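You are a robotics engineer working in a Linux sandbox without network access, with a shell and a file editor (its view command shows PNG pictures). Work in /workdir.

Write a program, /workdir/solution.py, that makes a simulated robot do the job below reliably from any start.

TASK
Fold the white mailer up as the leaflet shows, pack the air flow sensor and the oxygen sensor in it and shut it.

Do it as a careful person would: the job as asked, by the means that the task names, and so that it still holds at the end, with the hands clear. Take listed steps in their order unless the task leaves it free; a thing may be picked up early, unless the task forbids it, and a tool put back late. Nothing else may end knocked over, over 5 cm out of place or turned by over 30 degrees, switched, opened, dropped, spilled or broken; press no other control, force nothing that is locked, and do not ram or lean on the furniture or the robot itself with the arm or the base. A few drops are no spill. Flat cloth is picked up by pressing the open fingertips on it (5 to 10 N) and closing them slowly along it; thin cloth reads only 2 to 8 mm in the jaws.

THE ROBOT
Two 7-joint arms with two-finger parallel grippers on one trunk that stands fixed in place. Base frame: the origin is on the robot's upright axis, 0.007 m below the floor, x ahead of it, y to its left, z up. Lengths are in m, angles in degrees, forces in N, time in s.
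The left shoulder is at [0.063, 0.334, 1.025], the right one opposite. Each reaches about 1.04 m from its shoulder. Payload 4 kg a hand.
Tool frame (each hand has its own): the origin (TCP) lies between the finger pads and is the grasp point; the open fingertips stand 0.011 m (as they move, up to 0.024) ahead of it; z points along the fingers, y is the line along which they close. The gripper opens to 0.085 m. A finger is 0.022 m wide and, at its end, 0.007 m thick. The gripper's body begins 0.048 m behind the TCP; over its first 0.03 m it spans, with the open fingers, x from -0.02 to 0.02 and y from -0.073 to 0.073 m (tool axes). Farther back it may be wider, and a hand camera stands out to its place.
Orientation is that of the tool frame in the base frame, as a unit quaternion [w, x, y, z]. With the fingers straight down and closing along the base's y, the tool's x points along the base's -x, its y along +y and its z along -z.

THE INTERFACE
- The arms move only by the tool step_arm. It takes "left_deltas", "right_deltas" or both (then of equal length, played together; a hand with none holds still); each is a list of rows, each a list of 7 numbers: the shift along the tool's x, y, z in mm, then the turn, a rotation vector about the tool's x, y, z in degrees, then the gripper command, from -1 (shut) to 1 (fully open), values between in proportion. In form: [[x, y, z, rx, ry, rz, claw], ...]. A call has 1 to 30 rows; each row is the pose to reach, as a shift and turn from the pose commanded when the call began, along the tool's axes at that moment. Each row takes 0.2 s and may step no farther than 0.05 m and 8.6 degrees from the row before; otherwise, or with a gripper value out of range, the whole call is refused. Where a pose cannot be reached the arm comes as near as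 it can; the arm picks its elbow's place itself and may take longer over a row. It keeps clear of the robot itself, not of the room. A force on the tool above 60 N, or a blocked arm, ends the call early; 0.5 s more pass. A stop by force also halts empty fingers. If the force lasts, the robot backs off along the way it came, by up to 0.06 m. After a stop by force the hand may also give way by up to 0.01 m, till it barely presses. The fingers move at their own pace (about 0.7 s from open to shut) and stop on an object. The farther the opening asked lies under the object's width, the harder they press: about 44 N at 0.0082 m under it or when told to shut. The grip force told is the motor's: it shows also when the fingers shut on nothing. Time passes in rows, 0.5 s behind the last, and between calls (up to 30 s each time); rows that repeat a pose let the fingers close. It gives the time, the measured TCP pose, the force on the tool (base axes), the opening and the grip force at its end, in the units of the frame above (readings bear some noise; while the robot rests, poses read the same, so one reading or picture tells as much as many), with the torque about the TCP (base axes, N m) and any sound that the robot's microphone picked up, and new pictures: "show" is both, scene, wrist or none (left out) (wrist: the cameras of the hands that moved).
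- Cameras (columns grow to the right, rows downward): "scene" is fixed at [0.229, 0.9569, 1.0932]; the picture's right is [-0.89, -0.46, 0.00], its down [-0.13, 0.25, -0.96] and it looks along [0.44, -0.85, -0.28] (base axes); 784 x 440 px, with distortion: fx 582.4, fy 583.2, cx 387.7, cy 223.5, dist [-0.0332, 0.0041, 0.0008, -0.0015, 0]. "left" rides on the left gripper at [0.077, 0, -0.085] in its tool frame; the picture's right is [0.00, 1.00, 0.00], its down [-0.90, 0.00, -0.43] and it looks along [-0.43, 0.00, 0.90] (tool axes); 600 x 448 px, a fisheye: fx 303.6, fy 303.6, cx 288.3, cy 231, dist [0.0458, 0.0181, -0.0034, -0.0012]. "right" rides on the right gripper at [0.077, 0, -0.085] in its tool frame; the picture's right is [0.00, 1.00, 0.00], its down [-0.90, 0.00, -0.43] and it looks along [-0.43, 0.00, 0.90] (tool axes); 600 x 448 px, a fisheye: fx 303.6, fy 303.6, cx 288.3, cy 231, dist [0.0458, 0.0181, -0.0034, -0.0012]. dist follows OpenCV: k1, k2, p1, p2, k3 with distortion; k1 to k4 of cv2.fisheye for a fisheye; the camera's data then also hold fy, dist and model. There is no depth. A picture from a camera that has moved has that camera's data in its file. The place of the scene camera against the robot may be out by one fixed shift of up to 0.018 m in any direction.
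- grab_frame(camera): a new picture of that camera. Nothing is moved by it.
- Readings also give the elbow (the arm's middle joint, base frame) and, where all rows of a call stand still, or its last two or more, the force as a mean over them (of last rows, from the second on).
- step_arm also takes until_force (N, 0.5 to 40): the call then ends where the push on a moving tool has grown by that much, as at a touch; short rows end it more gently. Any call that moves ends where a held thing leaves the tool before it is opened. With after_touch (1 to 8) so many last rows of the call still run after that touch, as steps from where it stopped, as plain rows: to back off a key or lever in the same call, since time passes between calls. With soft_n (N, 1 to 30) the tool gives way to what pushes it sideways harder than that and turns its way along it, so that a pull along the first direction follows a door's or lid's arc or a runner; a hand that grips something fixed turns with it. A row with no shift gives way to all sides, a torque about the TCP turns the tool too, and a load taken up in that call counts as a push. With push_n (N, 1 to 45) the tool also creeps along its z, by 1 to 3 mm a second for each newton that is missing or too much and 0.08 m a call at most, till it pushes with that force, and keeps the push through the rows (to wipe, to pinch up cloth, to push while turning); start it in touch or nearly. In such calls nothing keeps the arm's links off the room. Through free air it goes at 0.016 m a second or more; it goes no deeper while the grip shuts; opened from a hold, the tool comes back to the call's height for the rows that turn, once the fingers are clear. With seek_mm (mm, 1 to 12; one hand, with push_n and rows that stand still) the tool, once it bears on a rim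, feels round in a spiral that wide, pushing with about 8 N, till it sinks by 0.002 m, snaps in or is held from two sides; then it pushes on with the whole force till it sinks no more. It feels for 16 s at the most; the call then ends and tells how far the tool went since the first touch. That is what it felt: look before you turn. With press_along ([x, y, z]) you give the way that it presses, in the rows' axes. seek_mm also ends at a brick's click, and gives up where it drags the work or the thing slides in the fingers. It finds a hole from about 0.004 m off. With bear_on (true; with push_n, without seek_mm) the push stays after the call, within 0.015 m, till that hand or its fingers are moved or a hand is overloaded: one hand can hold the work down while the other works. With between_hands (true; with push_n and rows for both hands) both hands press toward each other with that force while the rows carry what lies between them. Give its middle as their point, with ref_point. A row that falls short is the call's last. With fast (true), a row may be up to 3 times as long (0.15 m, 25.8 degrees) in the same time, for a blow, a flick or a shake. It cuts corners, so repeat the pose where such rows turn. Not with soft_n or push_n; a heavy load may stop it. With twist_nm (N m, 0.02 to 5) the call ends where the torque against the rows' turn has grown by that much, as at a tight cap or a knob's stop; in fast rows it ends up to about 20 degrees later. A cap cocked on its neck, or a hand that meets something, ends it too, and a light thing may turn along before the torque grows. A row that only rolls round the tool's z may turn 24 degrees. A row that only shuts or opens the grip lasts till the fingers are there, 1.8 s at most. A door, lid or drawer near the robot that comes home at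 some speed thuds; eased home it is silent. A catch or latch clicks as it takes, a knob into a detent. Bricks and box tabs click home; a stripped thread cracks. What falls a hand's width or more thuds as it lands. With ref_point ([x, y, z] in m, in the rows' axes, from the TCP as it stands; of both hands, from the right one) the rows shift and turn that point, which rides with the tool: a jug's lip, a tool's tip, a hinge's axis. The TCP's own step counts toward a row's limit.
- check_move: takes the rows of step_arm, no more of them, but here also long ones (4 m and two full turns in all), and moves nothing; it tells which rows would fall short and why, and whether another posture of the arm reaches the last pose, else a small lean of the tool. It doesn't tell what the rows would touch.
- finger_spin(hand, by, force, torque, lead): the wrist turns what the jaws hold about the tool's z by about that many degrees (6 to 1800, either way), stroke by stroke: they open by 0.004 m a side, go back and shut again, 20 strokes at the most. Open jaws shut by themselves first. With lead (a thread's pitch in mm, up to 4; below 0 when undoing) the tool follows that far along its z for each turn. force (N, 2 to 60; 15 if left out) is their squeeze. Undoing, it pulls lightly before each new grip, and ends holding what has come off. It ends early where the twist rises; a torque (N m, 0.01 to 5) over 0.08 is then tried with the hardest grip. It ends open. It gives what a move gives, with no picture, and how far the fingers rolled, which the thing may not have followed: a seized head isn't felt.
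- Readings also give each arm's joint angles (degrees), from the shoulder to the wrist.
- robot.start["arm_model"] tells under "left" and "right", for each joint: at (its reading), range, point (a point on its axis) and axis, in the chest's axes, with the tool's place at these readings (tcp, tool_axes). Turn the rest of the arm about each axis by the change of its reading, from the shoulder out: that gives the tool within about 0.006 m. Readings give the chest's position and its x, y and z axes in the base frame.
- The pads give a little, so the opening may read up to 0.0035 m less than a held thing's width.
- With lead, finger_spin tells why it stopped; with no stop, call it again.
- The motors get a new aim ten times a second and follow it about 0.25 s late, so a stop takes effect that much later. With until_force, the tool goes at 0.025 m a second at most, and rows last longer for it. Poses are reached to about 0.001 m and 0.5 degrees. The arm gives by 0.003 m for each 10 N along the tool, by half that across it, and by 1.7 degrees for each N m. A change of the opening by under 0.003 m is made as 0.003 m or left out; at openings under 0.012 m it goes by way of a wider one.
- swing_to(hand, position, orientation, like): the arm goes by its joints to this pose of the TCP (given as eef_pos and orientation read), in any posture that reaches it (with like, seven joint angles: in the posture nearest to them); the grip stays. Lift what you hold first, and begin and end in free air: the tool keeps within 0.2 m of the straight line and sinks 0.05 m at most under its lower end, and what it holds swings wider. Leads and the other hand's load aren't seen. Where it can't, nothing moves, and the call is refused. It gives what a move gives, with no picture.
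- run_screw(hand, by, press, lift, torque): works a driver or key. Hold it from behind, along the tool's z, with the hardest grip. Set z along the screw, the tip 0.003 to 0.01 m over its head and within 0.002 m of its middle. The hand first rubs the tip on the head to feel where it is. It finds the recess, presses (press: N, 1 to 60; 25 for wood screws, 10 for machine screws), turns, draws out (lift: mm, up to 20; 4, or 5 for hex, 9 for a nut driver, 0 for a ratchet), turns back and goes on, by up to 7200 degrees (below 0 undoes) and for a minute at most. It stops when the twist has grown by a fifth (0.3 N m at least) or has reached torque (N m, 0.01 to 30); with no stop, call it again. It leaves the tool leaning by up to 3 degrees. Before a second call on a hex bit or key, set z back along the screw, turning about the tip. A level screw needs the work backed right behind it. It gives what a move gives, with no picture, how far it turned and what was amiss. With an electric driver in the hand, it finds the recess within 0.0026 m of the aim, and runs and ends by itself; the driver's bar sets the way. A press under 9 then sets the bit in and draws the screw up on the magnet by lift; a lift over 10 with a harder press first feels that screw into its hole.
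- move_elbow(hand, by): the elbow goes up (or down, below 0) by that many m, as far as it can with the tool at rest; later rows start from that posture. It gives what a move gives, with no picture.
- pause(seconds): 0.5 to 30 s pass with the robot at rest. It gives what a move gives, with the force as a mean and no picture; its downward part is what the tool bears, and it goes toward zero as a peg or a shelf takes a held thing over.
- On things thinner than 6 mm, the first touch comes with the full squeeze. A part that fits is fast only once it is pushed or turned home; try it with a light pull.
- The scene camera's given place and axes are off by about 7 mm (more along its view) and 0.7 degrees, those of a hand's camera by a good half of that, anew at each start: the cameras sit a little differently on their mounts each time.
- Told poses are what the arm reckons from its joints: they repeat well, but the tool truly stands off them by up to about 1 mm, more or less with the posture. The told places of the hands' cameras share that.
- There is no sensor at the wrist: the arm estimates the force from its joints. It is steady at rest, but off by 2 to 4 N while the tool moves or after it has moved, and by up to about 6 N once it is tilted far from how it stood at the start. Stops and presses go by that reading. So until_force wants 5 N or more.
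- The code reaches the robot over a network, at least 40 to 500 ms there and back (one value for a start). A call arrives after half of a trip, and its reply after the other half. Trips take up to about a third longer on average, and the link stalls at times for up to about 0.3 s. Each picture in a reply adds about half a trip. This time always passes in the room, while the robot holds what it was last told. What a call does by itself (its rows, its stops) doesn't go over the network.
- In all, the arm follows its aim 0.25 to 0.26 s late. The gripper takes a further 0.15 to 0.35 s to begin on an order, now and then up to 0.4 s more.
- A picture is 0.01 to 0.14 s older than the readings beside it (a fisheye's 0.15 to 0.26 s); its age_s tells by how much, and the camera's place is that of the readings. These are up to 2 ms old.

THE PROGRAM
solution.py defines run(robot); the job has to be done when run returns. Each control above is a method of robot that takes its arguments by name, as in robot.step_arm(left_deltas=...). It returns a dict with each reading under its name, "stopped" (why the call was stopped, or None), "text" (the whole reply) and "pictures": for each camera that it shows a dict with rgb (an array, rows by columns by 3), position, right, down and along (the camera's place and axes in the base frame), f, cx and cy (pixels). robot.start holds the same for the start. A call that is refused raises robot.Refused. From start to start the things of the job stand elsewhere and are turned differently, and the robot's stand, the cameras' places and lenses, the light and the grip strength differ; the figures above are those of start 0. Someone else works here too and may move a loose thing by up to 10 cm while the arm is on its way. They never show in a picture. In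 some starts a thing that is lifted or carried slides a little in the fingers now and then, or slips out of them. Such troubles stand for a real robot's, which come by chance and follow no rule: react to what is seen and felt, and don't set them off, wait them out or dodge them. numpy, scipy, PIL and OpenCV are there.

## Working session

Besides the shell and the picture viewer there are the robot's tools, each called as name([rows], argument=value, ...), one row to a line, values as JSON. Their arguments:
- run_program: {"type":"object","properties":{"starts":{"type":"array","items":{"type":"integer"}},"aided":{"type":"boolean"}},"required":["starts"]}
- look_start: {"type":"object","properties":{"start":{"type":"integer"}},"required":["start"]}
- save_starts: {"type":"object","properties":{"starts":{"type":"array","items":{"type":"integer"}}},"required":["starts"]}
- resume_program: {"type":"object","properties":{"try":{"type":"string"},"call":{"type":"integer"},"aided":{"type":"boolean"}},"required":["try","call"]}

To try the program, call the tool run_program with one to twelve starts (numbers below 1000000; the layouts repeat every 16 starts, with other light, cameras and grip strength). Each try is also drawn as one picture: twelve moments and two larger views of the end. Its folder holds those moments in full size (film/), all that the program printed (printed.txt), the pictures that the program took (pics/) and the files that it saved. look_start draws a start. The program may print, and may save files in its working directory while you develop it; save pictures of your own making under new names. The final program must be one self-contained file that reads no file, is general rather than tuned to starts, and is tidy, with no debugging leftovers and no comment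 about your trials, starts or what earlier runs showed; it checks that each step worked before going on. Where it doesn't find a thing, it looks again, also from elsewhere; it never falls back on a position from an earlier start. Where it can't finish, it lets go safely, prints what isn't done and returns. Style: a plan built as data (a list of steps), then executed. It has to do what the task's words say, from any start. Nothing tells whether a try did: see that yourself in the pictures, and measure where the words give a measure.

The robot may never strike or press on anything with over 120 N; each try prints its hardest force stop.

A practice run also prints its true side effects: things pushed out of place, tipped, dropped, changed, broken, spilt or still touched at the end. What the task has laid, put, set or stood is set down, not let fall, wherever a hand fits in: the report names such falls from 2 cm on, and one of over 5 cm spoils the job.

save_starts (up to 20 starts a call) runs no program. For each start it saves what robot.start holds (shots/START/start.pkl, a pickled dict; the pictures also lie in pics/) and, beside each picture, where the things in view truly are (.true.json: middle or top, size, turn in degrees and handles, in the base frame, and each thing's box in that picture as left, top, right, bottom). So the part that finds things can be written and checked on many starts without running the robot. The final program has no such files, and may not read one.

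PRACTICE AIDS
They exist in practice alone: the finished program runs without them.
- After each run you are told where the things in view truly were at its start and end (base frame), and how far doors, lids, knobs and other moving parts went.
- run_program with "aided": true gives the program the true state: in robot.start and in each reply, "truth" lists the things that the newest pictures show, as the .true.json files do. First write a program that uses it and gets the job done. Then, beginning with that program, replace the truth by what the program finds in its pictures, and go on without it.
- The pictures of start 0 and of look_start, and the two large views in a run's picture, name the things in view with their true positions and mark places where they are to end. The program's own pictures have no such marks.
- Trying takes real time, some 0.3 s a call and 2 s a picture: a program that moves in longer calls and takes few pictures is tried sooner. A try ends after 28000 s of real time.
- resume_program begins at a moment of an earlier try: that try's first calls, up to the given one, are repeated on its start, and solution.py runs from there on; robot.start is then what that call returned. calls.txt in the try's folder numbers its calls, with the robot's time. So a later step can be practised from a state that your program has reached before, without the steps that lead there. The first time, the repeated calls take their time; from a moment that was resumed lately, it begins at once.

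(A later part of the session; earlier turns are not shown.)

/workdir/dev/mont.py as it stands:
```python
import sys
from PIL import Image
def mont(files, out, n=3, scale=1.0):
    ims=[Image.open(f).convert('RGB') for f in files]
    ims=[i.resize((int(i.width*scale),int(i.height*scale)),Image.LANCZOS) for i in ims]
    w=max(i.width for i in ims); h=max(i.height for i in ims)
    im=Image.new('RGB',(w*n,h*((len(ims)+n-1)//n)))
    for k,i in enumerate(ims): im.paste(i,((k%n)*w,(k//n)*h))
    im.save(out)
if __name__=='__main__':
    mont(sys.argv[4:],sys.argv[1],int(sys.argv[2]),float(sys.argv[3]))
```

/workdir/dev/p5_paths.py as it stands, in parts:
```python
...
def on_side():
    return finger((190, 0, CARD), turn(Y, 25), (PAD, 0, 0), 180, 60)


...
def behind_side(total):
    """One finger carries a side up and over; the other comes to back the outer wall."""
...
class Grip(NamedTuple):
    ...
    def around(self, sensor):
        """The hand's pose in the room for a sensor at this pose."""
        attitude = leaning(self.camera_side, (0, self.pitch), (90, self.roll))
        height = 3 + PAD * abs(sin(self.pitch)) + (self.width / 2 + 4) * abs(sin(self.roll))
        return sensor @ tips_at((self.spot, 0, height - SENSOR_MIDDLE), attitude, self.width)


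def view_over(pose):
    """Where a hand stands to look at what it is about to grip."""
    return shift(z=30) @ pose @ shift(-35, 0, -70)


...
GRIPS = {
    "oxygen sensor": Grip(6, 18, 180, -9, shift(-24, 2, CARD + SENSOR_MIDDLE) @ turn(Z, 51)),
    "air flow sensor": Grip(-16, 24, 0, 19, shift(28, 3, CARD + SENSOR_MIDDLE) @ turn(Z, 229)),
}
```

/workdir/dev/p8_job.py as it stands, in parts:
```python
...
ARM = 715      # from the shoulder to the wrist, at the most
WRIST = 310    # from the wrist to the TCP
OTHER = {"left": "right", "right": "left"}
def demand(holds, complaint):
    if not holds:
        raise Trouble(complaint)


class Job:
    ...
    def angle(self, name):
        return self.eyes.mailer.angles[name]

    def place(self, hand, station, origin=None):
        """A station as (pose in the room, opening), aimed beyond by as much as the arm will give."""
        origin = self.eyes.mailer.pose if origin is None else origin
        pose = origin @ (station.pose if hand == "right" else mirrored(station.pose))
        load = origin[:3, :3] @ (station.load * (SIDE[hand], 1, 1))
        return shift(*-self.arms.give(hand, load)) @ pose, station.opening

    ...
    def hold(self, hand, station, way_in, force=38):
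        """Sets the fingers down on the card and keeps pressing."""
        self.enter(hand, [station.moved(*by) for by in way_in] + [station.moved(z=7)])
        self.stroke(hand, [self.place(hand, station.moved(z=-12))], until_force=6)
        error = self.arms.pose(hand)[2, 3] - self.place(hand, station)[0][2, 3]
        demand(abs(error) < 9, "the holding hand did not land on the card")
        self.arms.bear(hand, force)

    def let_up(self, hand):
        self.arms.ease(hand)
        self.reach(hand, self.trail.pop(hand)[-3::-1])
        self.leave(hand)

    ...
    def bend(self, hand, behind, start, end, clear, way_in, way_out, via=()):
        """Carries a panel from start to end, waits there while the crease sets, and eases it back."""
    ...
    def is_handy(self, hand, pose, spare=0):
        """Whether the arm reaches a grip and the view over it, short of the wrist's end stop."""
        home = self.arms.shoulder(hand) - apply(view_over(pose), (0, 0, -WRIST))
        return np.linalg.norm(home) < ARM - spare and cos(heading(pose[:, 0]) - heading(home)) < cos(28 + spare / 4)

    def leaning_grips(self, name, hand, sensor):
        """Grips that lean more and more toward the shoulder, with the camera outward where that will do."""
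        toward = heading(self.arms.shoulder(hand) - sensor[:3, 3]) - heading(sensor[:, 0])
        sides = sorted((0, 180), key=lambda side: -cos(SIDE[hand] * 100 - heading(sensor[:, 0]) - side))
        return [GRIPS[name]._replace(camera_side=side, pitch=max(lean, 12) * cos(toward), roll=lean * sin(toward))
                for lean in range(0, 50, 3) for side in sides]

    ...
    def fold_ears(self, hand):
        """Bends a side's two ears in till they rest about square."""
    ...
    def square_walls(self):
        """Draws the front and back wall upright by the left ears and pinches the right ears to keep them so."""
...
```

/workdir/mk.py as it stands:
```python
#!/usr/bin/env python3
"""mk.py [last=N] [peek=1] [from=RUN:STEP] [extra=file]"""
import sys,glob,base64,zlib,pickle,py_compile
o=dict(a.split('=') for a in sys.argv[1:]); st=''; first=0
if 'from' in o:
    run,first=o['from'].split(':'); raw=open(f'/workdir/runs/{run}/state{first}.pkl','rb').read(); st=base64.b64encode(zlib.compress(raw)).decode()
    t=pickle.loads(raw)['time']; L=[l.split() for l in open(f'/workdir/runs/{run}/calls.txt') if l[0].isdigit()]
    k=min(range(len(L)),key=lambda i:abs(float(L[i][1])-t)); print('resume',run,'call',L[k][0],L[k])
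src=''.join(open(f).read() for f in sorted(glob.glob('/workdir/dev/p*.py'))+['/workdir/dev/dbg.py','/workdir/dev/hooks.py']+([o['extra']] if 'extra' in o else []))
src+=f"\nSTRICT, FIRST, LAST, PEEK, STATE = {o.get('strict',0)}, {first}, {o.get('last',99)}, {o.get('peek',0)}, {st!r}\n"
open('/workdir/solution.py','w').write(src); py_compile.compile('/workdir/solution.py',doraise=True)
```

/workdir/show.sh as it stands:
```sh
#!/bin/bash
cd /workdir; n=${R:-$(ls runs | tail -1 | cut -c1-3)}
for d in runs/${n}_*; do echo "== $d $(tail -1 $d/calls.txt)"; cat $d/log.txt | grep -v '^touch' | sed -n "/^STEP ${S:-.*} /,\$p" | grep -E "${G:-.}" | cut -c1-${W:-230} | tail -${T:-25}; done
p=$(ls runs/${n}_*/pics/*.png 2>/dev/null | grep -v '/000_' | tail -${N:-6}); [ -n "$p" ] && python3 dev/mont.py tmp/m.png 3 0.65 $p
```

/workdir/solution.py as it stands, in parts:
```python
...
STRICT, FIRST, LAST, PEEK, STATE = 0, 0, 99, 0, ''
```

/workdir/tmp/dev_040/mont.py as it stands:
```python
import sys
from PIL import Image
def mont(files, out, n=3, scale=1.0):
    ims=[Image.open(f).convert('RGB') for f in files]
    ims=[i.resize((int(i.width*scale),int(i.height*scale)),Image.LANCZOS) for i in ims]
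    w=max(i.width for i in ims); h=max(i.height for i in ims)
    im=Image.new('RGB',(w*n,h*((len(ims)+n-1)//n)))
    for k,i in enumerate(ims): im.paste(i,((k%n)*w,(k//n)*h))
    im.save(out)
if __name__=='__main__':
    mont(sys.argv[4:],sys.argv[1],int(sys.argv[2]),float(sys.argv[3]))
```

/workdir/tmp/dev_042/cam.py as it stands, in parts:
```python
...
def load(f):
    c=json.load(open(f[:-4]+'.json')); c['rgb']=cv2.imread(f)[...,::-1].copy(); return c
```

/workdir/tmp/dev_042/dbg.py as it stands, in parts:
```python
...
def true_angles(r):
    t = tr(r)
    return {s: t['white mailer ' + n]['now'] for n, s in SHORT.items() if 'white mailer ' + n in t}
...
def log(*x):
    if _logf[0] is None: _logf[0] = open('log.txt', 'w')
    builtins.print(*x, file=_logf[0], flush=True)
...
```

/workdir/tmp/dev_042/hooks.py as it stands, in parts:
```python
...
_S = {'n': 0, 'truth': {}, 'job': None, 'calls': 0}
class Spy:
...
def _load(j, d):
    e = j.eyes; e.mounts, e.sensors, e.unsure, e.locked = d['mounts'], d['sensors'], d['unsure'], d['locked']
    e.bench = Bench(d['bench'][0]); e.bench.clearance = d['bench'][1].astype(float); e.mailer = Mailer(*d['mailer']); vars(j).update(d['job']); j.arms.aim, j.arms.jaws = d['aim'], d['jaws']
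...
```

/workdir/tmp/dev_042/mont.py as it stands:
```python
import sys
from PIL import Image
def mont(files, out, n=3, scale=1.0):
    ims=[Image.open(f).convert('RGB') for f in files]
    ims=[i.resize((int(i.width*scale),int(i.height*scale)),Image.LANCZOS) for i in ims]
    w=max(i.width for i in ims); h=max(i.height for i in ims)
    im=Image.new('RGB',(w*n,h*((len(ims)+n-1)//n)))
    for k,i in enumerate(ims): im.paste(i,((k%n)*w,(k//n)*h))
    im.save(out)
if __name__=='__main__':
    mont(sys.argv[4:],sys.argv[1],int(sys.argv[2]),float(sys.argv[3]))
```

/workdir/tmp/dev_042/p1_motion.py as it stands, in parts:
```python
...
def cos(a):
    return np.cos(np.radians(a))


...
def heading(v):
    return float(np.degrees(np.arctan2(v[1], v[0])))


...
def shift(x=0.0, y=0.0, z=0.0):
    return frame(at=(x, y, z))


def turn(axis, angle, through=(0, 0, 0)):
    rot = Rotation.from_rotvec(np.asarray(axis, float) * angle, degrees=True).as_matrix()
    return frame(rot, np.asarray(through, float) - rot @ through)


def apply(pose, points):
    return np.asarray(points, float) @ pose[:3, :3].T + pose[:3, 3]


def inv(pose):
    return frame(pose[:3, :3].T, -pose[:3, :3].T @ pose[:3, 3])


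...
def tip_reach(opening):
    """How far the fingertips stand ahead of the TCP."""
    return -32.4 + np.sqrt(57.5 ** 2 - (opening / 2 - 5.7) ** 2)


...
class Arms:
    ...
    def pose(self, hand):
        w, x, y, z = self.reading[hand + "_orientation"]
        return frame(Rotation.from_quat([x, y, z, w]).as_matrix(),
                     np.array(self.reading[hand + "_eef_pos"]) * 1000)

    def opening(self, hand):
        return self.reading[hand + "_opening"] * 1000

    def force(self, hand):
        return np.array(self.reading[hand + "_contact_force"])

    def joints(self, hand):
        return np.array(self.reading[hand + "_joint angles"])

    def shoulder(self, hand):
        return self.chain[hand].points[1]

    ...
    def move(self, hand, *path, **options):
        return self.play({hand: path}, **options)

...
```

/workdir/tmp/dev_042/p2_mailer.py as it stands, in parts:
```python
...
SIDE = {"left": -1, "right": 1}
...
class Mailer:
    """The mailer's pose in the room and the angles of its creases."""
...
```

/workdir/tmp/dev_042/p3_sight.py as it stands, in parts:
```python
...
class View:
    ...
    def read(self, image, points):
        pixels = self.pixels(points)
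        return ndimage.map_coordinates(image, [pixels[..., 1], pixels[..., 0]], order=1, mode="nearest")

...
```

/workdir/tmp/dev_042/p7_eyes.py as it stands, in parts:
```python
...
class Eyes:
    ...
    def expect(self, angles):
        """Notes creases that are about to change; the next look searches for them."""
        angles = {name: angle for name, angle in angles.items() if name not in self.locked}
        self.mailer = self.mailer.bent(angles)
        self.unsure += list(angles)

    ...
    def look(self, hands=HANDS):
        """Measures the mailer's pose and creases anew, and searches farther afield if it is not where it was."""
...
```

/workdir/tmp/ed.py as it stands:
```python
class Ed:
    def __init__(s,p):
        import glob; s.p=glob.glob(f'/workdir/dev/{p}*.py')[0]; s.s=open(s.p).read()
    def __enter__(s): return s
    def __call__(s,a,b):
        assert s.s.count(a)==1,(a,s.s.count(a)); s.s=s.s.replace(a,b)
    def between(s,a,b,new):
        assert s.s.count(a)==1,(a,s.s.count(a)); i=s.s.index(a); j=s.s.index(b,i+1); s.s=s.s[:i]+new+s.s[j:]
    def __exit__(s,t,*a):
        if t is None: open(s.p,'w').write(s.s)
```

```bash
cd /workdir; cat > tmp/x3.py <<'E'

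def run(robot):
    j = _S['job'] = Job(Spy(robot)); a = j.arms; aim = dict(a.aim)
    _load(j, pickle.loads(zlib.decompress(base64.b64decode(STATE)))); a.aim = aim; a.jaws = dict(left=0, right=0)
    j.eyes.mailer = Mailer(shift(548.5, 1.7, 735.9) @ turn(Z, -89.8))
    h='left'
    for t in range(20, 181, 10):
        st = behind_side(t)
        s = a.move(h, j.place(h, st), show='both' if t in (40, 60, 80, 120) else 'wrist'); T = true_angles(a.reading); w = a.opening(h)
        tips = apply((inv(j.eyes.mailer.pose) @ a.pose(h)), [(0, k * w / 2, tip_reach(w)) for k in (1, -1)])[:, [0, 2]]
        log(t, round(st.opening), round(w,1), [round(T.get(k, -99)) for k in ('Lo', 'Lt', 'Li', 'F', 'B', 'eLF', 'eLB')], tips.ravel(), a.force(h), s)
E
./mk.py from=044_start24:13 extra=tmp/x3.py
```

```text
resume 044_start24 call 163 ['163', '342.4', 's', 'pause']
```

resume_program(try="044_start24", call=190, aided=true)

```text
start 24: the program ran to its end; ended at 414 s after 17 calls; force stops 0; side effects: return box right front ear is still touched; return box right back ear is still touched; return box left inner is still touched; picture: runs/045_start24/film.png
truly, at the start (base frame, m): white mailer middle [0.555, 0.162, 0.736], turned -109.0 degrees; air flow sensor middle [0.601, -0.17, 0.744], turned -92.0 degrees; white mailer inside top [0.559, 0.16, 0.738], turned -109.0 degrees; oxygen sensor middle [0.673, 0.427, 0.746], turned -34.0 degrees; white mailer right inner wall middle [0.498, -0.005, 0.736], turned to -0.0 degrees (shut 90.0, open 0.0); white mailer left front ear middle [0.514, 0.284, 0.736], turned to -0.0 degrees (shut 90.0, open 0.0); white mailer right wall top middle [0.508, 0.025, 0.736], turned to -0.0 degrees (shut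 90.0, open 0.0); white mailer left inner wall middle [0.613, 0.328, 0.736], turned to -0.0 degrees (shut 90.0, open 0.0); white mailer left wall top middle [0.603, 0.299, 0.736], turned to -0.0 degrees (shut 90.0, open 0.0); white mailer right back ear middle [0.597, 0.039, 0.736], turned to 0.0 degrees (shut 90.0, open 0.0); white mailer right outer wall middle [0.519, 0.055, 0.736], turned to -0.0 degrees (shut 90.0, open 0.0); white mailer left outer wall middle [0.592, 0.268, 0.736], turned to -0.0 degrees (shut 90.0, open 0.0); white mailer right lid wing middle [0.676, 0.021, 0.736], turned to 0.0 degrees (shut 90.0, open 0.0); white mailer right front ear middle [0.447, 0.091, 0.736], turned to -0.0 degrees (shut 90.0, open 0.0); white mailer front wall middle [0.48, 0.188, 0.736], turned to 0.0 degrees (shut 90.0, open 0.0); white mailer left back ear middle [0.664, 0.233, 0.736], turned to 0.0 degrees (shut 90.0, open 0.0)
truly, at the end (base frame, m): white mailer middle [0.548, 0.0, 0.736], turned -90.0 degrees; air flow sensor middle [0.677, -0.333, 0.744], turned -95.0 degrees; white mailer inside top [0.552, 0.0, 0.738], turned -90.0 degrees; oxygen sensor middle [0.673, 0.427, 0.746], turned -34.0 degrees; white mailer right front ear middle [0.519, -0.08, 0.765], turned to 90.2 degrees (shut 90.0, open 0.0); white mailer right back ear middle [0.578, -0.079, 0.764], turned to 90.2 degrees (shut 90.0, open 0.0); white mailer left front ear middle [0.518, 0.082, 0.764], turned to 86.3 degrees (shut 90.0, open 0.0); white mailer right outer wall middle [0.549, -0.112, 0.737], turned to 0.9 degrees (shut 90.0, open 0.0); white mailer left back ear middle [0.577, 0.082, 0.764], turned to 85.1 degrees (shut 90.0, open 0.0); white mailer left inner wall middle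 [0.548, 0.112, 0.763], turned to 7.8 degrees (shut 90.0, open 0.0); white mailer right wall top middle [0.549, -0.145, 0.738], turned to 0.4 degrees (shut 90.0, open 0.0); white mailer left lid wing middle [0.6, 0.094, 0.845], turned to -0.0 degrees (shut 90.0, open 0.0); white mailer left outer wall middle [0.548, 0.113, 0.74], turned to 6.9 degrees (shut 90.0, open 0.0); white mailer front wall middle [0.496, 0.0, 0.765], turned to 88.9 degrees (shut 90.0, open 0.0); white mailer right lid wing middle [0.601, -0.093, 0.845], turned to -1.0 degrees (shut 90.0, open 0.0); white mailer left wall top middle [0.548, 0.138, 0.746], turned to 132.7 degrees (shut 90.0, open 0.0)
truly, parts that move: white mailer right inner wall turns from 90 (shut) to 0 (open) degrees: -0 at the start, -0 to 0.2 on the way, 0.2 at the end; white mailer left front ear turns from 90 (shut) to 0 (open) degrees: -0 at the start, -2.4 to 146.3 on the way, 86.3 at the end; white mailer right wall top turns from 90 (shut) to 0 (open) degrees: -0 at the start, -0.2 to 0.4 on the way, 0.4 at the end; white mailer left inner wall turns from 90 (shut) to 0 (open) degrees: -0 at the start, -0 to 14 on the way, 7.8 at the end; white mailer left wall top turns from 90 (shut) to 0 (open) degrees: -0 at the start, -0.3 to 132.7 on the way, 132.7 at the end; white mailer right back ear turns from 90 (shut) to 0 (open) degrees: 0 at the start, -0.9 to 137.1 on the way, 90.2 at the end; white mailer right outer wall turns from 90 (shut) to 0 (open) degrees: -0 at the start, -0.1 to 1.6 on the way, 0.9 at the end; white mailer left outer wall turns from 90 (shut) to 0 (open) degrees: -0 at the start, -0 to 17.8 on the way, 6.9 at the end
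```

```bash
cd /workdir; cat runs/045*/log.txt | cut -c1-200; ls runs/045*/pics | tr '\n' ' '
```

```text
20 0 0.0 [13, 7, 6, 89, 90, -99, -99] [-188.5   20.6 -188.5   20.6] [ 0.7  0.2 -1.5] None
30 0 0.0 [15, 12, 10, 89, 90, -99, -99] [-183.9   34.1 -183.9   34.1] [ 1.2  0.1 -2.4] None
40 0 0.0 [16, 20, 14, 89, 90, 75, -99] [-176.7   48.3 -176.7   48.3] [ 2.9  0.6 -2.9] None
50 0 0.0 [17, 34, 14, 89, 90, 75, -99] [-166.6   64.  -166.6   64. ] [ 1.6  1.2 -3.1] None
60 12 11.5 [18, 48, 13, 89, 90, -99, -99] [-161.7   67.1 -154.3   75.9] [ 1.3  1.  -3.5] None
70 24 24.0 [13, 53, 9, 89, 89, -99, -99] [-154.7   68.8 -139.3   87.2] [ 2.4  0.  -0.4] None
80 36 36.0 [16, 56, 10, 89, 89, 77, -99] [-146.4   66.7 -123.3   94.3] [0.8 1.4 0.1] None
90 48 48.0 [13, 71, 10, 89, -99, 77, 84] [-136.    62.6 -105.1   99.3] [ 1.3  1.6 -0.9] None
100 60 60.0 [11, 84, 10, 89, -99, 77, 84] [-127.7   56.8  -87.4  101.3] [ 0.4  1.2 -0.6] None
110 72 72.0 [7, 95, 8, 89, -99, 77, 84] [-125.    48.2  -74.1   99.1] [ 0.9  0.4 -0.2] None
120 72 72.0 [9, 100, 8, 89, -99, 77, 84] [-120.3   48.4  -67.3   97.1] [-0.4  0.1 -1.2] None
130 72 72.0 [11, 106, 8, 89, -99, 77, 84] [-114.8   47.3  -59.5   93.4] [1.3 2.1 0.6] None
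140 72 72.5 [10, 115, 8, 89, -99, 77, 84] [-107.6   46.2  -50.2   90.4] [ 0.3  1.7 -0.2] None
150 72 72.0 [8, 122, 8, 89, -99, 77, 84] [-101.1   43.9  -42.1   85.2] [ 0.5  0.8 -1. ] None
160 70 72.0 [7, 125, 8, 89, -99, 77, 84] [-97.8  43.8 -35.6  80.1] [ 0.4  1.8 -1. ] None
170 68 68.4 [6, 129, 8, 89, -99, 79, 84] [-94.1  42.7 -32.2  71.8] [-0.1 -1.  -1.2] None
180 64 64.3 [7, 133, 8, 89, -99, 86, 85] [-90.3  40.1 -29.9  62. ] [ 0.4  0.6 -0.7] None
226_left.json 226_left.png 228_left.json 228_left.png 229_left.json 229_left.png 229_scene.json 229_scene.png 230_left.json 230_left.png 231_left.json 231_left.png 231_scene.json 231_scene.png 232_left.json 232_left.png 233_left.json 233_left.png 233_scene.json 233_scene.png 234_left.json 234_left.png 235_left.json 235_left.png 236_left.json 236_left.png 237_left.json 237_left.png 237_scene.json 237_scene.png 238_left.json 238_left.png 239_left.json 239_left.png 240_left.json 240_left.png 241_left.json 241_left.png 242_left.json 242_left.png 243_left.json 243_left.png 
```

```bash
cd /workdir; for s in 18 21 22 23 25; do echo == $s; grep -B4 -A4 -E 'TROUBLE the (fingers missed|.*slipped)' runs/044_start$s/log.txt | sed 's/ box .*//' | cut -c1-170; done; python3 - <<'E'
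import pickle,numpy as np
s=pickle.load(open('/workdir/shots/0/start.pkl','rb')) if __import__('os').path.exists('/workdir/shots/0') else None
m=s['arm_model']['right']; P=np.array(m['point'])*1000; print(np.round(P)); print(np.linalg.norm(P[3]-P[1]), np.linalg.norm(P[5]-P[3]), np.linalg.norm(np.array(m['tcp'])*1000-P[5]), m['range'])
E
```

```text
== 18
  look 519/522 #4
STEP 4 move the oxygen sensor out of the way t=35.6
  sensors #5 air:0.50 oxy:0.70 oxy [491.5 225. ] -115 err [-1.1  0.  -0.2] -2
grip 0.0
  peek TROUBLE the fingers missed the oxygen sensor #6 t=46.6 L[-1.6 -1.1 -0.2] R[0.2 2.8 0.2]
  look 517/521 #7
  sensors #8 air:0.49 oxy:0.73 oxy [538.5 200. ] -115 err [-1.1  0.  -0.2] -0
  sensors #9 air:0.51 oxy:0.74 oxy [538.5 200. ] -115 err [-1.1  0.  -0.2] -0
grip 17.7
== 21
STEP 15 pack the oxygen sensor t=616.4
  sensors #26 air:0.45 oxy:0.73 oxy [688.  341.5] 176 err [ 3.  -0.3  0. ] -2
grip 17.5
    step_arm 636.3 stopped in row 23 (left hand): the held thing left the tool; the commanded pose is now the measured one
  peek TROUBLE the oxygen sensor slipped out of the fingers #27 t=639.0 L[0.1 0.8 0.1] R[ 2.2  2.9 -1.7]
  look 363/416 #28
  sensors #29 air:0.50 oxy:0.64 oxy [557. 260.] -41 err [-0.8 -0.6  0. ] -1
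  sensors #30 air:0.51 oxy:0.67 oxy [560.  258.5] -41 err [2.5 0.2 0. ] -1
grip 17.5
== 22
STEP 16 pack the air flow sensor t=651.9
  sensors #32 air:0.78 air [ 635.  -393.5] -144 err [-1.1  0.2  1.9] 0
grip 24.0
    step_arm 676.2 stopped in row 10 (right hand): the held thing left the tool; the commanded pose is now the measured one
  peek TROUBLE the air flow sensor slipped out of the fingers #33 t=678.5 L[ 1.  -0.3  0.5] R[0.9 0.2 0.4]
  look 349/413 #34
  sensors #35 air:0.80 air [ 556.5 -278.5] 107 err [ 2.3 -1.2  1.9] -4
  sensors #36 air:0.72 air [ 556.5 -281.5] 111 err [-0.6 -0.3  1.9] 1
grip 24.0
== 23
STEP 16 pack the air flow sensor t=577.9
  sensors #30 air:0.81 air [ 640. -450.] -138 err [-1.4 -0.1  1.3] 0
grip 24.1
    step_arm 595.2 stopped in row 7 (right hand): the held thing left the tool; the commanded pose is now the measured one
  peek TROUBLE the air flow sensor slipped out of the fingers #31 t=597.2 L[-2.5  0.3 -1.2] R[0.6 1.  0.2]
  look 366/420 #32
  sensors #33 air:0.81 air [ 633.5 -440. ] -122 err [-1.6  0.8  1.3] 1
  sensors #34 air:0.78 air [ 633.5 -440. ] -123 err [-1.7  0.7  1.3] 0
grip 24.1
== 25
  look 363/412 #28
STEP 15 pack the oxygen sensor t=643.7
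  sensors #29 oxy:0.59 air:0.00 oxy [642.  376.5] -39 err [ 1.1  0.2 -0.5] -1
grip 0.0
  peek TROUBLE the fingers missed the oxygen sensor #30 t=661.5 L[ 0.1  1.4 -0.9] R[ 1.2 -1.9 -0.3]
  look 361/410 #31
  sensors #32 oxy:0.55 air:0.00 oxy [651.5 295. ] -44 err [ 3.3  3.1 -0.5] -6
  sensors #33 oxy:0.58 air:0.00 oxy [648.5 295. ] -39 err [ 1.2  0.9 -0.5] -1
grip 17.5
[[  60. -330. -128.]
 [  64. -334.    0.]
 [ 122. -283.  196.]
 [ 171. -223.  392.]
 [ 306.  -74.  336.]
 [ 376.   -0.  308.]
 [ 376.   -0.  140.]]
420.7507813421147 314.43315664859523 309.50008077543373 [[-175.0, 175.0], [-126.0, 126.0], [-175.0, 175.0], [2.0, 145.0], [-175.0, 175.0], [-117.0, 117.0], [-175.0, 175.0]]
```

```bash
cd /workdir; awk '$1>189 && $1<218' runs/044_start19/joints.txt | cut -c1-150; awk '$1>308 && $1<326' runs/044_start19/joints.txt | cut -c1-150; grep -E ' 20[0-9]\.[0-9] s' runs/044_start19/calls.txt | paste - - -; python3 - <<'E'
import pickle,numpy as np,glob
np.set_printoptions(precision=1,suppress=True)
exec(''.join(open(f).read() for f in sorted(glob.glob('/workdir/dev/p*.py'))))
for d in sorted(glob.glob('/workdir/runs/044_*/state8.pkl')):
    s=pickle.load(open(d,'rb')); E=s['bench'][0]; M=s['mailer'][0]
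    print(d[-19:-11], round(E[0,3]), round(heading(E[:,0]),1), 'depth of front edge at x=39,61:', (apply(inv(E)@M,[(39,-110,0),(61,-110,0)]))[:,0], round(heading((inv(E)@M)[:,0])))
E
```

```text
190.0 move sight_in/set_elbow/call R0 [-65,73,-85,110,27,42,63] w85 f[2,1,1]
194.8 step hold/enter/call L17 [21,58,-22,70,17,61,-35] w85 f[-1,1,-1]
196.4 step fold_front/hold/call L2 [21,58,-21,70,17,61,-35] w85 f[-1,1,0]
197.7 step hold/bear/call L2 [22,58,-21,71,17,59,-36] w86 f[0,0,16]
200.2 move fold_front/set_elbow/call R0 [-59,99,-113,110,62,67,31] w85 f[2,3,0]
205.1 step bend/enter/call R19 [37,50,-34,123,93,53,-156] w0 f[0,-6,29]
209.5 step bend/work/call R17 [24,45,-33,114,85,46,-131] w0 f[3,0,1]
217.4 paus bend/rest/call
312.7 step bend/enter/call R19 [37,51,-32,123,95,50,-155] w0 f[2,-1,1]
317.0 step bend/work/call R17 [25,44,-32,115,85,44,-129] w0 f[-2,0,2]
324.9 paus bend/rest/call
99 200.2 s move_elbow	100 205.1 s step_arm	101 209.5 s step_arm
_start16 443 5.8 depth of front edge at x=39,61: [-41.8 -40.1] -86
_start17 520 -6.2 depth of front edge at x=39,61: [-39.4 -37.4] -85
_start18 415 -1.2 depth of front edge at x=39,61: [-42.1 -42. ] -90
_start19 439 -6.6 depth of front edge at x=39,61: [-35.1 -35.9] -92
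_start21 421 -5.0 depth of front edge at x=39,61: [-46.1 -45.9] -90
_start22 438 -1.8 depth of front edge at x=39,61: [-27.5 -27. ] -89
_start23 435 -4.0 depth of front edge at x=39,61: [-34.1 -33.2] -87
_start24 409 3.2 depth of front edge at x=39,61: [-37.6 -35.5] -85
_start25 458 -5.2 depth of front edge at x=39,61: [-42. -42.] -90
_start26 452 1.6 depth of front edge at x=39,61: [-34. -33.] -87
_start27 432 3.6 depth of front edge at x=39,61: [-35.2 -36.4] -93
```

```bash
cd /workdir; cat > tmp/t15.py <<'E'
import glob,re,sys,collections,numpy as np
R=collections.defaultdict(list)
for d in sorted(glob.glob(sys.argv[1])):
    steps=[(float(l.split('t=')[-1]),int(l.split()[1])) for l in open(d+'/log.txt') if l.startswith('STEP')]
    M=collections.defaultdict(float)
    for l in open(d+'/joints.txt'):
        w=l.split(); t=float(w[0]); k=max([s for tt,s in steps if tt<t],default=0)
        for f in re.findall(r'f(\[.*?\])',l):
            M[k,w[2].replace('/call','')]=max(M[k,w[2].replace('/call','')],np.linalg.norm(eval(f)))
    for key,v in M.items(): R[key].append((v,d.split('start')[1]))
for key in sorted(R):
    v=sorted(R[key])
    if v[-1][0]>float(sys.argv[2]): print(key, f'median {v[len(v)//2][0]:.0f}', ' '.join(f'{a:.0f}@{b}' for a,b in v[::-1][:4]))
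E
python3 tmp/t15.py 'runs/04[24]_*' 12
```

```text
(6, 'slide_to_edge') median 9 12@27 12@5 10@13 10@26
(8, 'bend/enter') median 2 30@19 5@27 4@23 4@8
(8, 'hold/bear') median 18 21@8 21@5 20@21 20@24
(9, 'hold/bear') median 16 19@26 18@5 18@22 18@18
(10, 'hold/bear') median 20 25@10 21@9 21@22 20@5
(11, 'hold/bear') median 20 22@8 21@18 21@9 21@13
(12, 'hold/bear') median 20 23@12 22@16 21@24 21@17
(13, 'seat_tab/work') median 13 16@22 16@5 15@9 15@19
(13, 'square_walls/work') median 9 28@3 15@9 14@12 13@25
(14, 'seat_tab/work') median 11 15@5 15@23 14@19 12@18
(16, 'lay_in/set_down') median 2 13@22 6@27 4@8 4@15
(20, 'hold/bear') median 16 22@12 18@8 18@22 18@23
```

```bash
cd /workdir; for d in runs/04[24]_*; do echo -n "${d#*start}: "; sed -n '/^STEP 13 /,/^STEP 14/p' $d/log.txt | grep -A1 'peek drawn' | head -5 | sed -E 's/ +peek drawn .* t[0-9]+ /| D /; s/ +look .*\] -?[0-9.]+ (F=[^ ]+ B=[^ ]+).*/ -> \1/; s/ (lid|w.|Lo|Ro|tuck)=[-0-9]+//g' | grep -v '^--' | tr -d '\n'; echo; done
```

```text
10: | D F=89 eLF=83 eRF=83 eLB=89 eRB=83 -> F=88 B=89
12: | D F=87 eLF=87 eRF=85 eLB=87 eRB=82 -> F=88 B=80| D F=91 B=90 eLF=85 eRF=85 eLB=93 eRB=82 -> F=91 B=91
13: | D F=89 eLF=84 eRF=84 eLB=89 eRB=84 -> F=88 B=87
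14: | D F=87 eLF=84 eRF=85 eLB=87 eRB=85 -> F=87 B=85
15: | D F=90 eLF=82 eRF=86 eLB=85 eRB=84 -> F=90 B=80| D F=90 B=91 eLF=85 eRF=86 eLB=91 eRB=84 -> F=89 B=91
3: | D F=90 B=89 eLF=83 eRF=86 eLB=88 eRB=85 -> F=90 B=89| D F=85 B=86 eLF=89 eRF=86 eLB=89 eRB=85 Lt=71 Li=106 -> F=84 B=86
5: | D F=88 eLF=82 eRF=87 eLB=84 eRB=82 -> F=88 B=91
8: | D F=88 B=88 eLF=82 eRF=84 eLB=89 eRB=83 -> F=88 B=88
9: | D F=86 eLF=86 eRF=85 eLB=88 eRB=84 -> F=85 B=85| D F=92 B=93 eLF=82 eRF=85 eLB=89 eRB=84 -> F=91 B=92
16: | D F=90 eLF=82 eRF=85 eLB=87 eRB=84 -> F=88 B=83| D F=89 B=89 eLF=81 eRF=85 eLB=91 eRB=84 -> F=90 B=90
17: | D F=88 eLF=84 eRF=83 eLB=89 eRB=86 -> F=88 B=88(+2)
18: | D F=89 eLF=84 eRF=85 eLB=89 eRB=84 -> F=88 B=86
19: | D F=90 eLF=82 eRF=84 eLB=91 eRB=86 -> F=89 B=89
20: 
21: | D F=90 eLF=83 eRF=86 eLB=87 eRB=83 -> F=90 B=87
22: | D F=89 eLF=84 eRF=85 eLB=87 eRB=83 -> F=89 B=86
23: | D F=90 eLF=83 eRF=86 eLB=92 eRB=84 -> F=90 B=91| D F=88 B=88 eLF=88 eRF=86 eLB=96 eRB=84 -> F=87 B=88
24: | D F=90 eLF=80 eRF=82 eLB=84 eRB=80 -> F=90 B=78| D F=89 B=90 eLF=74 eRF=82 eLB=84 eRB=81 -> F=89 B=90
25: | D F=89 eLF=80 eRF=85 eLB=88 eRB=85 -> F=89 B=84| D F=88 B=90 eLF=82 eRF=85 eLB=95 eRB=85 -> F=88 B=90
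26: | D F=89 eLF=79 eRF=83 eLB=86 eRB=83 -> F=89 B=82| D F=90 B=90 eLF=79 eRF=83 eLB=91 eRB=83 -> F=89 B=90
27: | D F=88 eLF=82 eRF=85 eLB=89 eRB=83 -> F=88 B=89
```

```bash
cd /workdir; cat > tmp/e2.py <<'E'
exec(open('/workdir/tmp/ed.py').read())
with Ed('p8') as r:
    r.between("    def fold_ears(self, hand):", "    def square_walls(self):", '''    def fold_ears(self, hand):
        self.hold(OTHER[hand], on_side(), [(30, 0, 70)])
        self.square_ears(hand)
        self.let_up(OTHER[hand])
        self.eyes.look()

    def square_ears(self, hand):
        """Bends a side's two ears in till they rest about square; one that stands out would jam the side wall."""
        for wall in ("back", "front"):
            name = f"{hand} {wall} ear"
            for end in (154, 162):
                begun = self.angle(name)
                if begun > 83:
                    break
                self.eyes.expect({wall: self.angle(wall) - 3, name: 87})
                self.bend(hand, partial(behind_ear, wall, self.angle(wall)), begun - 20, end, 50,
                          [(60, 0, 50), (30, 0, 0)], [(50, 0, 30)])
                self.eyes.look([hand])
            demand(self.angle(name) > 79, f"the {name} does not stay in")

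''')
    r("""            grip = self.square_walls()
""", """            grip = self.square_walls()
        self.square_ears(hand)
""")
    r("53 - 3 * s, (front - back) / 2 * s) for s in np.linspace(0, 1, 6)]", "53 - (front + back) / 7 * s, (front - back) / 2 * s)\n                    for s in np.linspace(0, 1, 6)]")
    r("[(0, -12, 50), (0, -12, 0)]", "[(0, -21, 50), (0, -21, 0)]")
    r('''        home = self.arms.shoulder(hand) - apply(view_over(pose), (0, 0, -WRIST))
        return np.linalg.norm(home) < ARM - spare and cos(heading(pose[:, 0]) - heading(home)) < cos(28 + spare / 4)
''', '''        homes = [self.arms.shoulder(hand) - apply(p, (0, 0, -WRIST)) for p in (pose, view_over(pose))]
        return all(np.linalg.norm(home) < ARM - spare and cos(heading(pose[:, 0]) - heading(home)) < cos(28 + spare / 4)
                   for home in homes)
''')
    r("ARM = 715 ", "ARM = 722 ")
E
python3 tmp/e2.py; cat > tmp/t16.py <<'E'
import pickle,numpy as np,glob,types
np.set_printoptions(precision=0,suppress=True)
exec(''.join(open(f).read() for f in sorted(glob.glob('/workdir/dev/p*.py'))))
j=Job.__new__(Job); j.arms=types.SimpleNamespace(shoulder=lambda h: np.array([63,-334*SIDE[h],1025.]))
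for name in GRIPS:
  for z in (735,752):
    o=[]
    for r in (560,600,620,640,660,700,760,820,880,920):
        ok=lv=0; leans=[]
        for yaw in range(0,360,10):
            s=shift(63+r,-334,z+11)@turn(Z,yaw)
            g=next((g for g in j.leaning_grips(name,'right',s) if j.is_handy('right',g.around(s))),None)
            ok+=g is not None
            if g:
                level=g._replace(roll=0)
                lv+=any(all(j.is_handy('right',k.around(shift(63+640,-334,z+11)@turn(Z,y)),40) for k in (level,GRIPS[name])) for y in range(0,360,10))
        o.append(f'{r}:{ok}/{lv}')
    print(name,z,*o)
    print('   pack yaws handy', [(r,[sum(j.is_handy('right',GRIPS[name].around(shift(63+r,-334,z+11)@turn(Z,y)),sp) for y in range(0,360,10)) for sp in (0,20,40)]) for r in (600,640,680)])
E
python3 tmp/t16.py | sed 's/np.int64//g'
```

```text
oxygen sensor 735 560:36/36 600:36/36 620:36/36 640:36/36 660:36/36 700:36/36 760:36/36 820:36/36 880:36/36 920:36/36
   pack yaws handy [(600, [31, 29, 29]), (640, [31, 29, 22]), (680, [24, 14, 2])]
oxygen sensor 752 560:36/36 600:36/36 620:36/36 640:36/36 660:36/36 700:36/36 760:36/36 820:36/36 880:36/36 920:36/36
   pack yaws handy [(600, [31, 29, 29]), (640, [31, 29, 22]), (680, [24, 12, 0])]
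air flow sensor 735 560:36/36 600:36/36 620:36/36 640:36/36 660:36/36 700:36/36 760:36/36 820:36/36 880:36/36 920:36/36
   pack yaws handy [(600, [31, 31, 22]), (640, [24, 20, 14]), (680, [16, 14, 8])]
air flow sensor 752 560:36/36 600:36/36 620:36/36 640:36/36 660:36/36 700:36/36 760:36/36 820:36/36 880:36/36 920:36/36
   pack yaws handy [(600, [31, 31, 20]), (640, [22, 18, 14]), (680, [16, 12, 8])]
```

```bash
cd /workdir; ./mk.py from=044_start24:13 last=14 peek=1
```

```text
resume 044_start24 call 163 ['163', '342.4', 's', 'pause']
```

resume_program(try="044_start24", call=163, aided=true)

```text
start 24: the program ran to its end; ended at 574 s after 143 calls; force stops 0; side effects: none; picture: runs/046_start24/film.png
truly, at the start (base frame, m): white mailer middle [0.555, 0.162, 0.736], turned -109.0 degrees; air flow sensor middle [0.601, -0.17, 0.744], turned -92.0 degrees; white mailer inside top [0.559, 0.16, 0.738], turned -109.0 degrees; oxygen sensor middle [0.673, 0.427, 0.746], turned -34.0 degrees; white mailer right inner wall middle [0.498, -0.005, 0.736], turned to -0.0 degrees (shut 90.0, open 0.0); white mailer left front ear middle [0.514, 0.284, 0.736], turned to -0.0 degrees (shut 90.0, open 0.0); white mailer right wall top middle [0.508, 0.025, 0.736], turned to -0.0 degrees (shut 90.0, open 0.0); white mailer left inner wall middle [0.613, 0.328, 0.736], turned to -0.0 degrees (shut 90.0, open 0.0); white mailer left wall top middle [0.603, 0.299, 0.736], turned to -0.0 degrees (shut 90.0, open 0.0); white mailer right back ear middle [0.597, 0.039, 0.736], turned to 0.0 degrees (shut 90.0, open 0.0); white mailer right outer wall middle [0.519, 0.055, 0.736], turned to -0.0 degrees (shut 90.0, open 0.0); white mailer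 left outer wall middle [0.592, 0.268, 0.736], turned to -0.0 degrees (shut 90.0, open 0.0); white mailer right lid wing middle [0.676, 0.021, 0.736], turned to 0.0 degrees (shut 90.0, open 0.0); white mailer right front ear middle [0.447, 0.091, 0.736], turned to -0.0 degrees (shut 90.0, open 0.0); white mailer front wall middle [0.48, 0.188, 0.736], turned to 0.0 degrees (shut 90.0, open 0.0); white mailer left back ear middle [0.664, 0.233, 0.736], turned to 0.0 degrees (shut 90.0, open 0.0)
truly, at the end (base frame, m): white mailer middle [0.547, 0.001, 0.736], turned -89.0 degrees; air flow sensor middle [0.677, -0.333, 0.744], turned -95.0 degrees; white mailer inside top [0.551, 0.001, 0.738], turned -89.0 degrees; oxygen sensor middle [0.673, 0.427, 0.746], turned -34.0 degrees; white mailer right lid wing middle [0.601, -0.091, 0.845], turned to -1.0 degrees (shut 90.0, open 0.0); white mailer left lid wing middle [0.599, 0.095, 0.845], turned to -1.3 degrees (shut 90.0, open 0.0); white mailer left wall top middle [0.546, 0.081, 0.794], turned to 88.1 degrees (shut 90.0, open 0.0); white mailer right wall top middle [0.548, -0.079, 0.794], turned to 88.5 degrees (shut 90.0, open 0.0); white mailer left outer wall middle [0.546, 0.085, 0.766], turned to 89.5 degrees (shut 90.0, open 0.0); white mailer right outer wall middle [0.548, -0.082, 0.766], turned to 89.5 degrees (shut 90.0, open 0.0); white mailer left inner wall middle [0.546, 0.077, 0.766], turned to 91.2 degrees (shut 90.0, open 0.0); white mailer right inner wall middle [0.548, -0.075, 0.766], turned to 90.8 degrees (shut 90.0, open 0.0); white mailer left front ear middle [0.516, 0.081, 0.764], turned to 89.4 degrees (shut 90.0, open 0.0); white mailer left back ear middle [0.575, 0.082, 0.764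], turned to 89.4 degrees (shut 90.0, open 0.0); white mailer right front ear middle [0.518, -0.079, 0.764], turned to 89.4 degrees (shut 90.0, open 0.0); white mailer right back ear middle [0.577, -0.079, 0.764], turned to 89.4 degrees (shut 90.0, open 0.0)
truly, parts that move: white mailer right inner wall turns from 90 (shut) to 0 (open) degrees: -0 at the start, -0 to 106.3 on the way, 90.8 at the end; white mailer left front ear turns from 90 (shut) to 0 (open) degrees: -0 at the start, -2.4 to 153.3 on the way, 89.4 at the end; white mailer right wall top turns from 90 (shut) to 0 (open) degrees: -0 at the start, -0.2 to 99.3 on the way, 88.5 at the end; white mailer left inner wall turns from 90 (shut) to 0 (open) degrees: -0 at the start, -0 to 106.2 on the way, 91.2 at the end; white mailer left wall top turns from 90 (shut) to 0 (open) degrees: -0 at the start, -0.3 to 98.7 on the way, 88.1 at the end; white mailer right back ear turns from 90 (shut) to 0 (open) degrees: 0 at the start, -0.9 to 149.7 on the way, 89.4 at the end; white mailer right outer wall turns from 90 (shut) to 0 (open) degrees: -0 at the start, -0.1 to 90.4 on the way, 89.5 at the end; white mailer left outer wall turns from 90 (shut) to 0 (open) degrees: -0 at the start, -0 to 90.4 on the way, 89.5 at the end
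```

```bash
cd /workdir; T=40 ./show.sh | sed -E 's/box \[[^]]*\] -?[0-9.]+//'
```

```text
== runs/046_start24 306 573.8 s grab_frame
STEP 13 roll the left side over its ears t=342.4
  peek drawn #1 t=352.3 L[ 4.7 -2.3  8.5] R[-0.8  0.   1.1]  t0 F=91 eLF=80 eRF=82 eLB=85 eRB=80 lid=1 wR=-1
  look 375/409 #2  err [ 0.3  0.8 -0.3] -0.0 F=91 B=83 eLF=82(+2) eLB=85 eRF=90 eRB=90
  look 575/613 #3  err [-0.3  0.8 -0. ] -0.0 F=80? B=78? eLF=81(+1) eLB=85 eRF=83(+1) eRB=82(+2)
  peek drawn #4 t=379.4 L[ 1.7 -2.8 10.4] R[0.6 0.2 0.4]  t0 F=88 B=89 eLF=79 eRF=82 eLB=87 eRB=81 lid=1 wR=-1
  look 370/410 #5  err [ 0.4  0.7 -0.6] 0.0 F=88 B=89 eLF=79(+2) eLB=85 eRF=91(+1) eRB=90
  peek bent #6 t=401.8 L[ 1.9  1.7 -0.8] R[-0.8 -0.4  0.3]  t0 F=88 B=89 eLF=152 eRF=90 eLB=85 eRB=90 Ro=1 wR=-1
  look 238/265 #7  err [-0.6  0.4 -0.4] -0.0 F=87 B=88 eLF=92(+2) eLB=86 eRF=91(+1) eRB=91(+1)
    step_arm 447.5 stopped in row 1 (left hand): the held thing left the tool; the commanded pose is now the measured one
    step_arm 448.3 stopped in row 1 (left hand): the held thing left the tool; the commanded pose is now the measured one
    step_arm 459.4 heard: click
  look 416/480 #8  err [-1.1  0.3 -0.1] 0.3 F=90? B=90? eLF=90 eLB=90 Lo=90 Lt=90(+2) Li=90 wL=-3(-2) eRF=83(+2) eRB=83(+2)
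STEP 14 roll the right side over its ears t=479.3
  peek bent #9 t=502.0 L[ 0.1 -0.7 -1.2] R[-1.2 -0.5  1.4]  t0 B=89 eLF=90 eRF=82 eLB=90 eRB=149 Lo=90 Lt=89 Li=92 Ro=1 wL=-1 wR=-1
  look 223/258 #10  err [-1.5  0.7 -0.6] 0.6 F=90(+2) B=90 eLF=90 eLB=90 Lo=90 Lt=90(+1) Li=90(-2) wL=-5(-3) eRF=84(+2) eRB=92(+3)
    step_arm 554.7 heard: click
  look 348/402 #11  err [-0.8  0.5 -0.2] 0.2 F=90? B=90? eLF=90 eLB=90 Lo=90 Lt=90(+2) Li=90(-1) eRF=90 eRB=90 Ro=90 Rt=90(+2) Ri=90
ALL DONE 573.5
```

```bash
cd /workdir; ./mk.py
```

```text
(no output)
```

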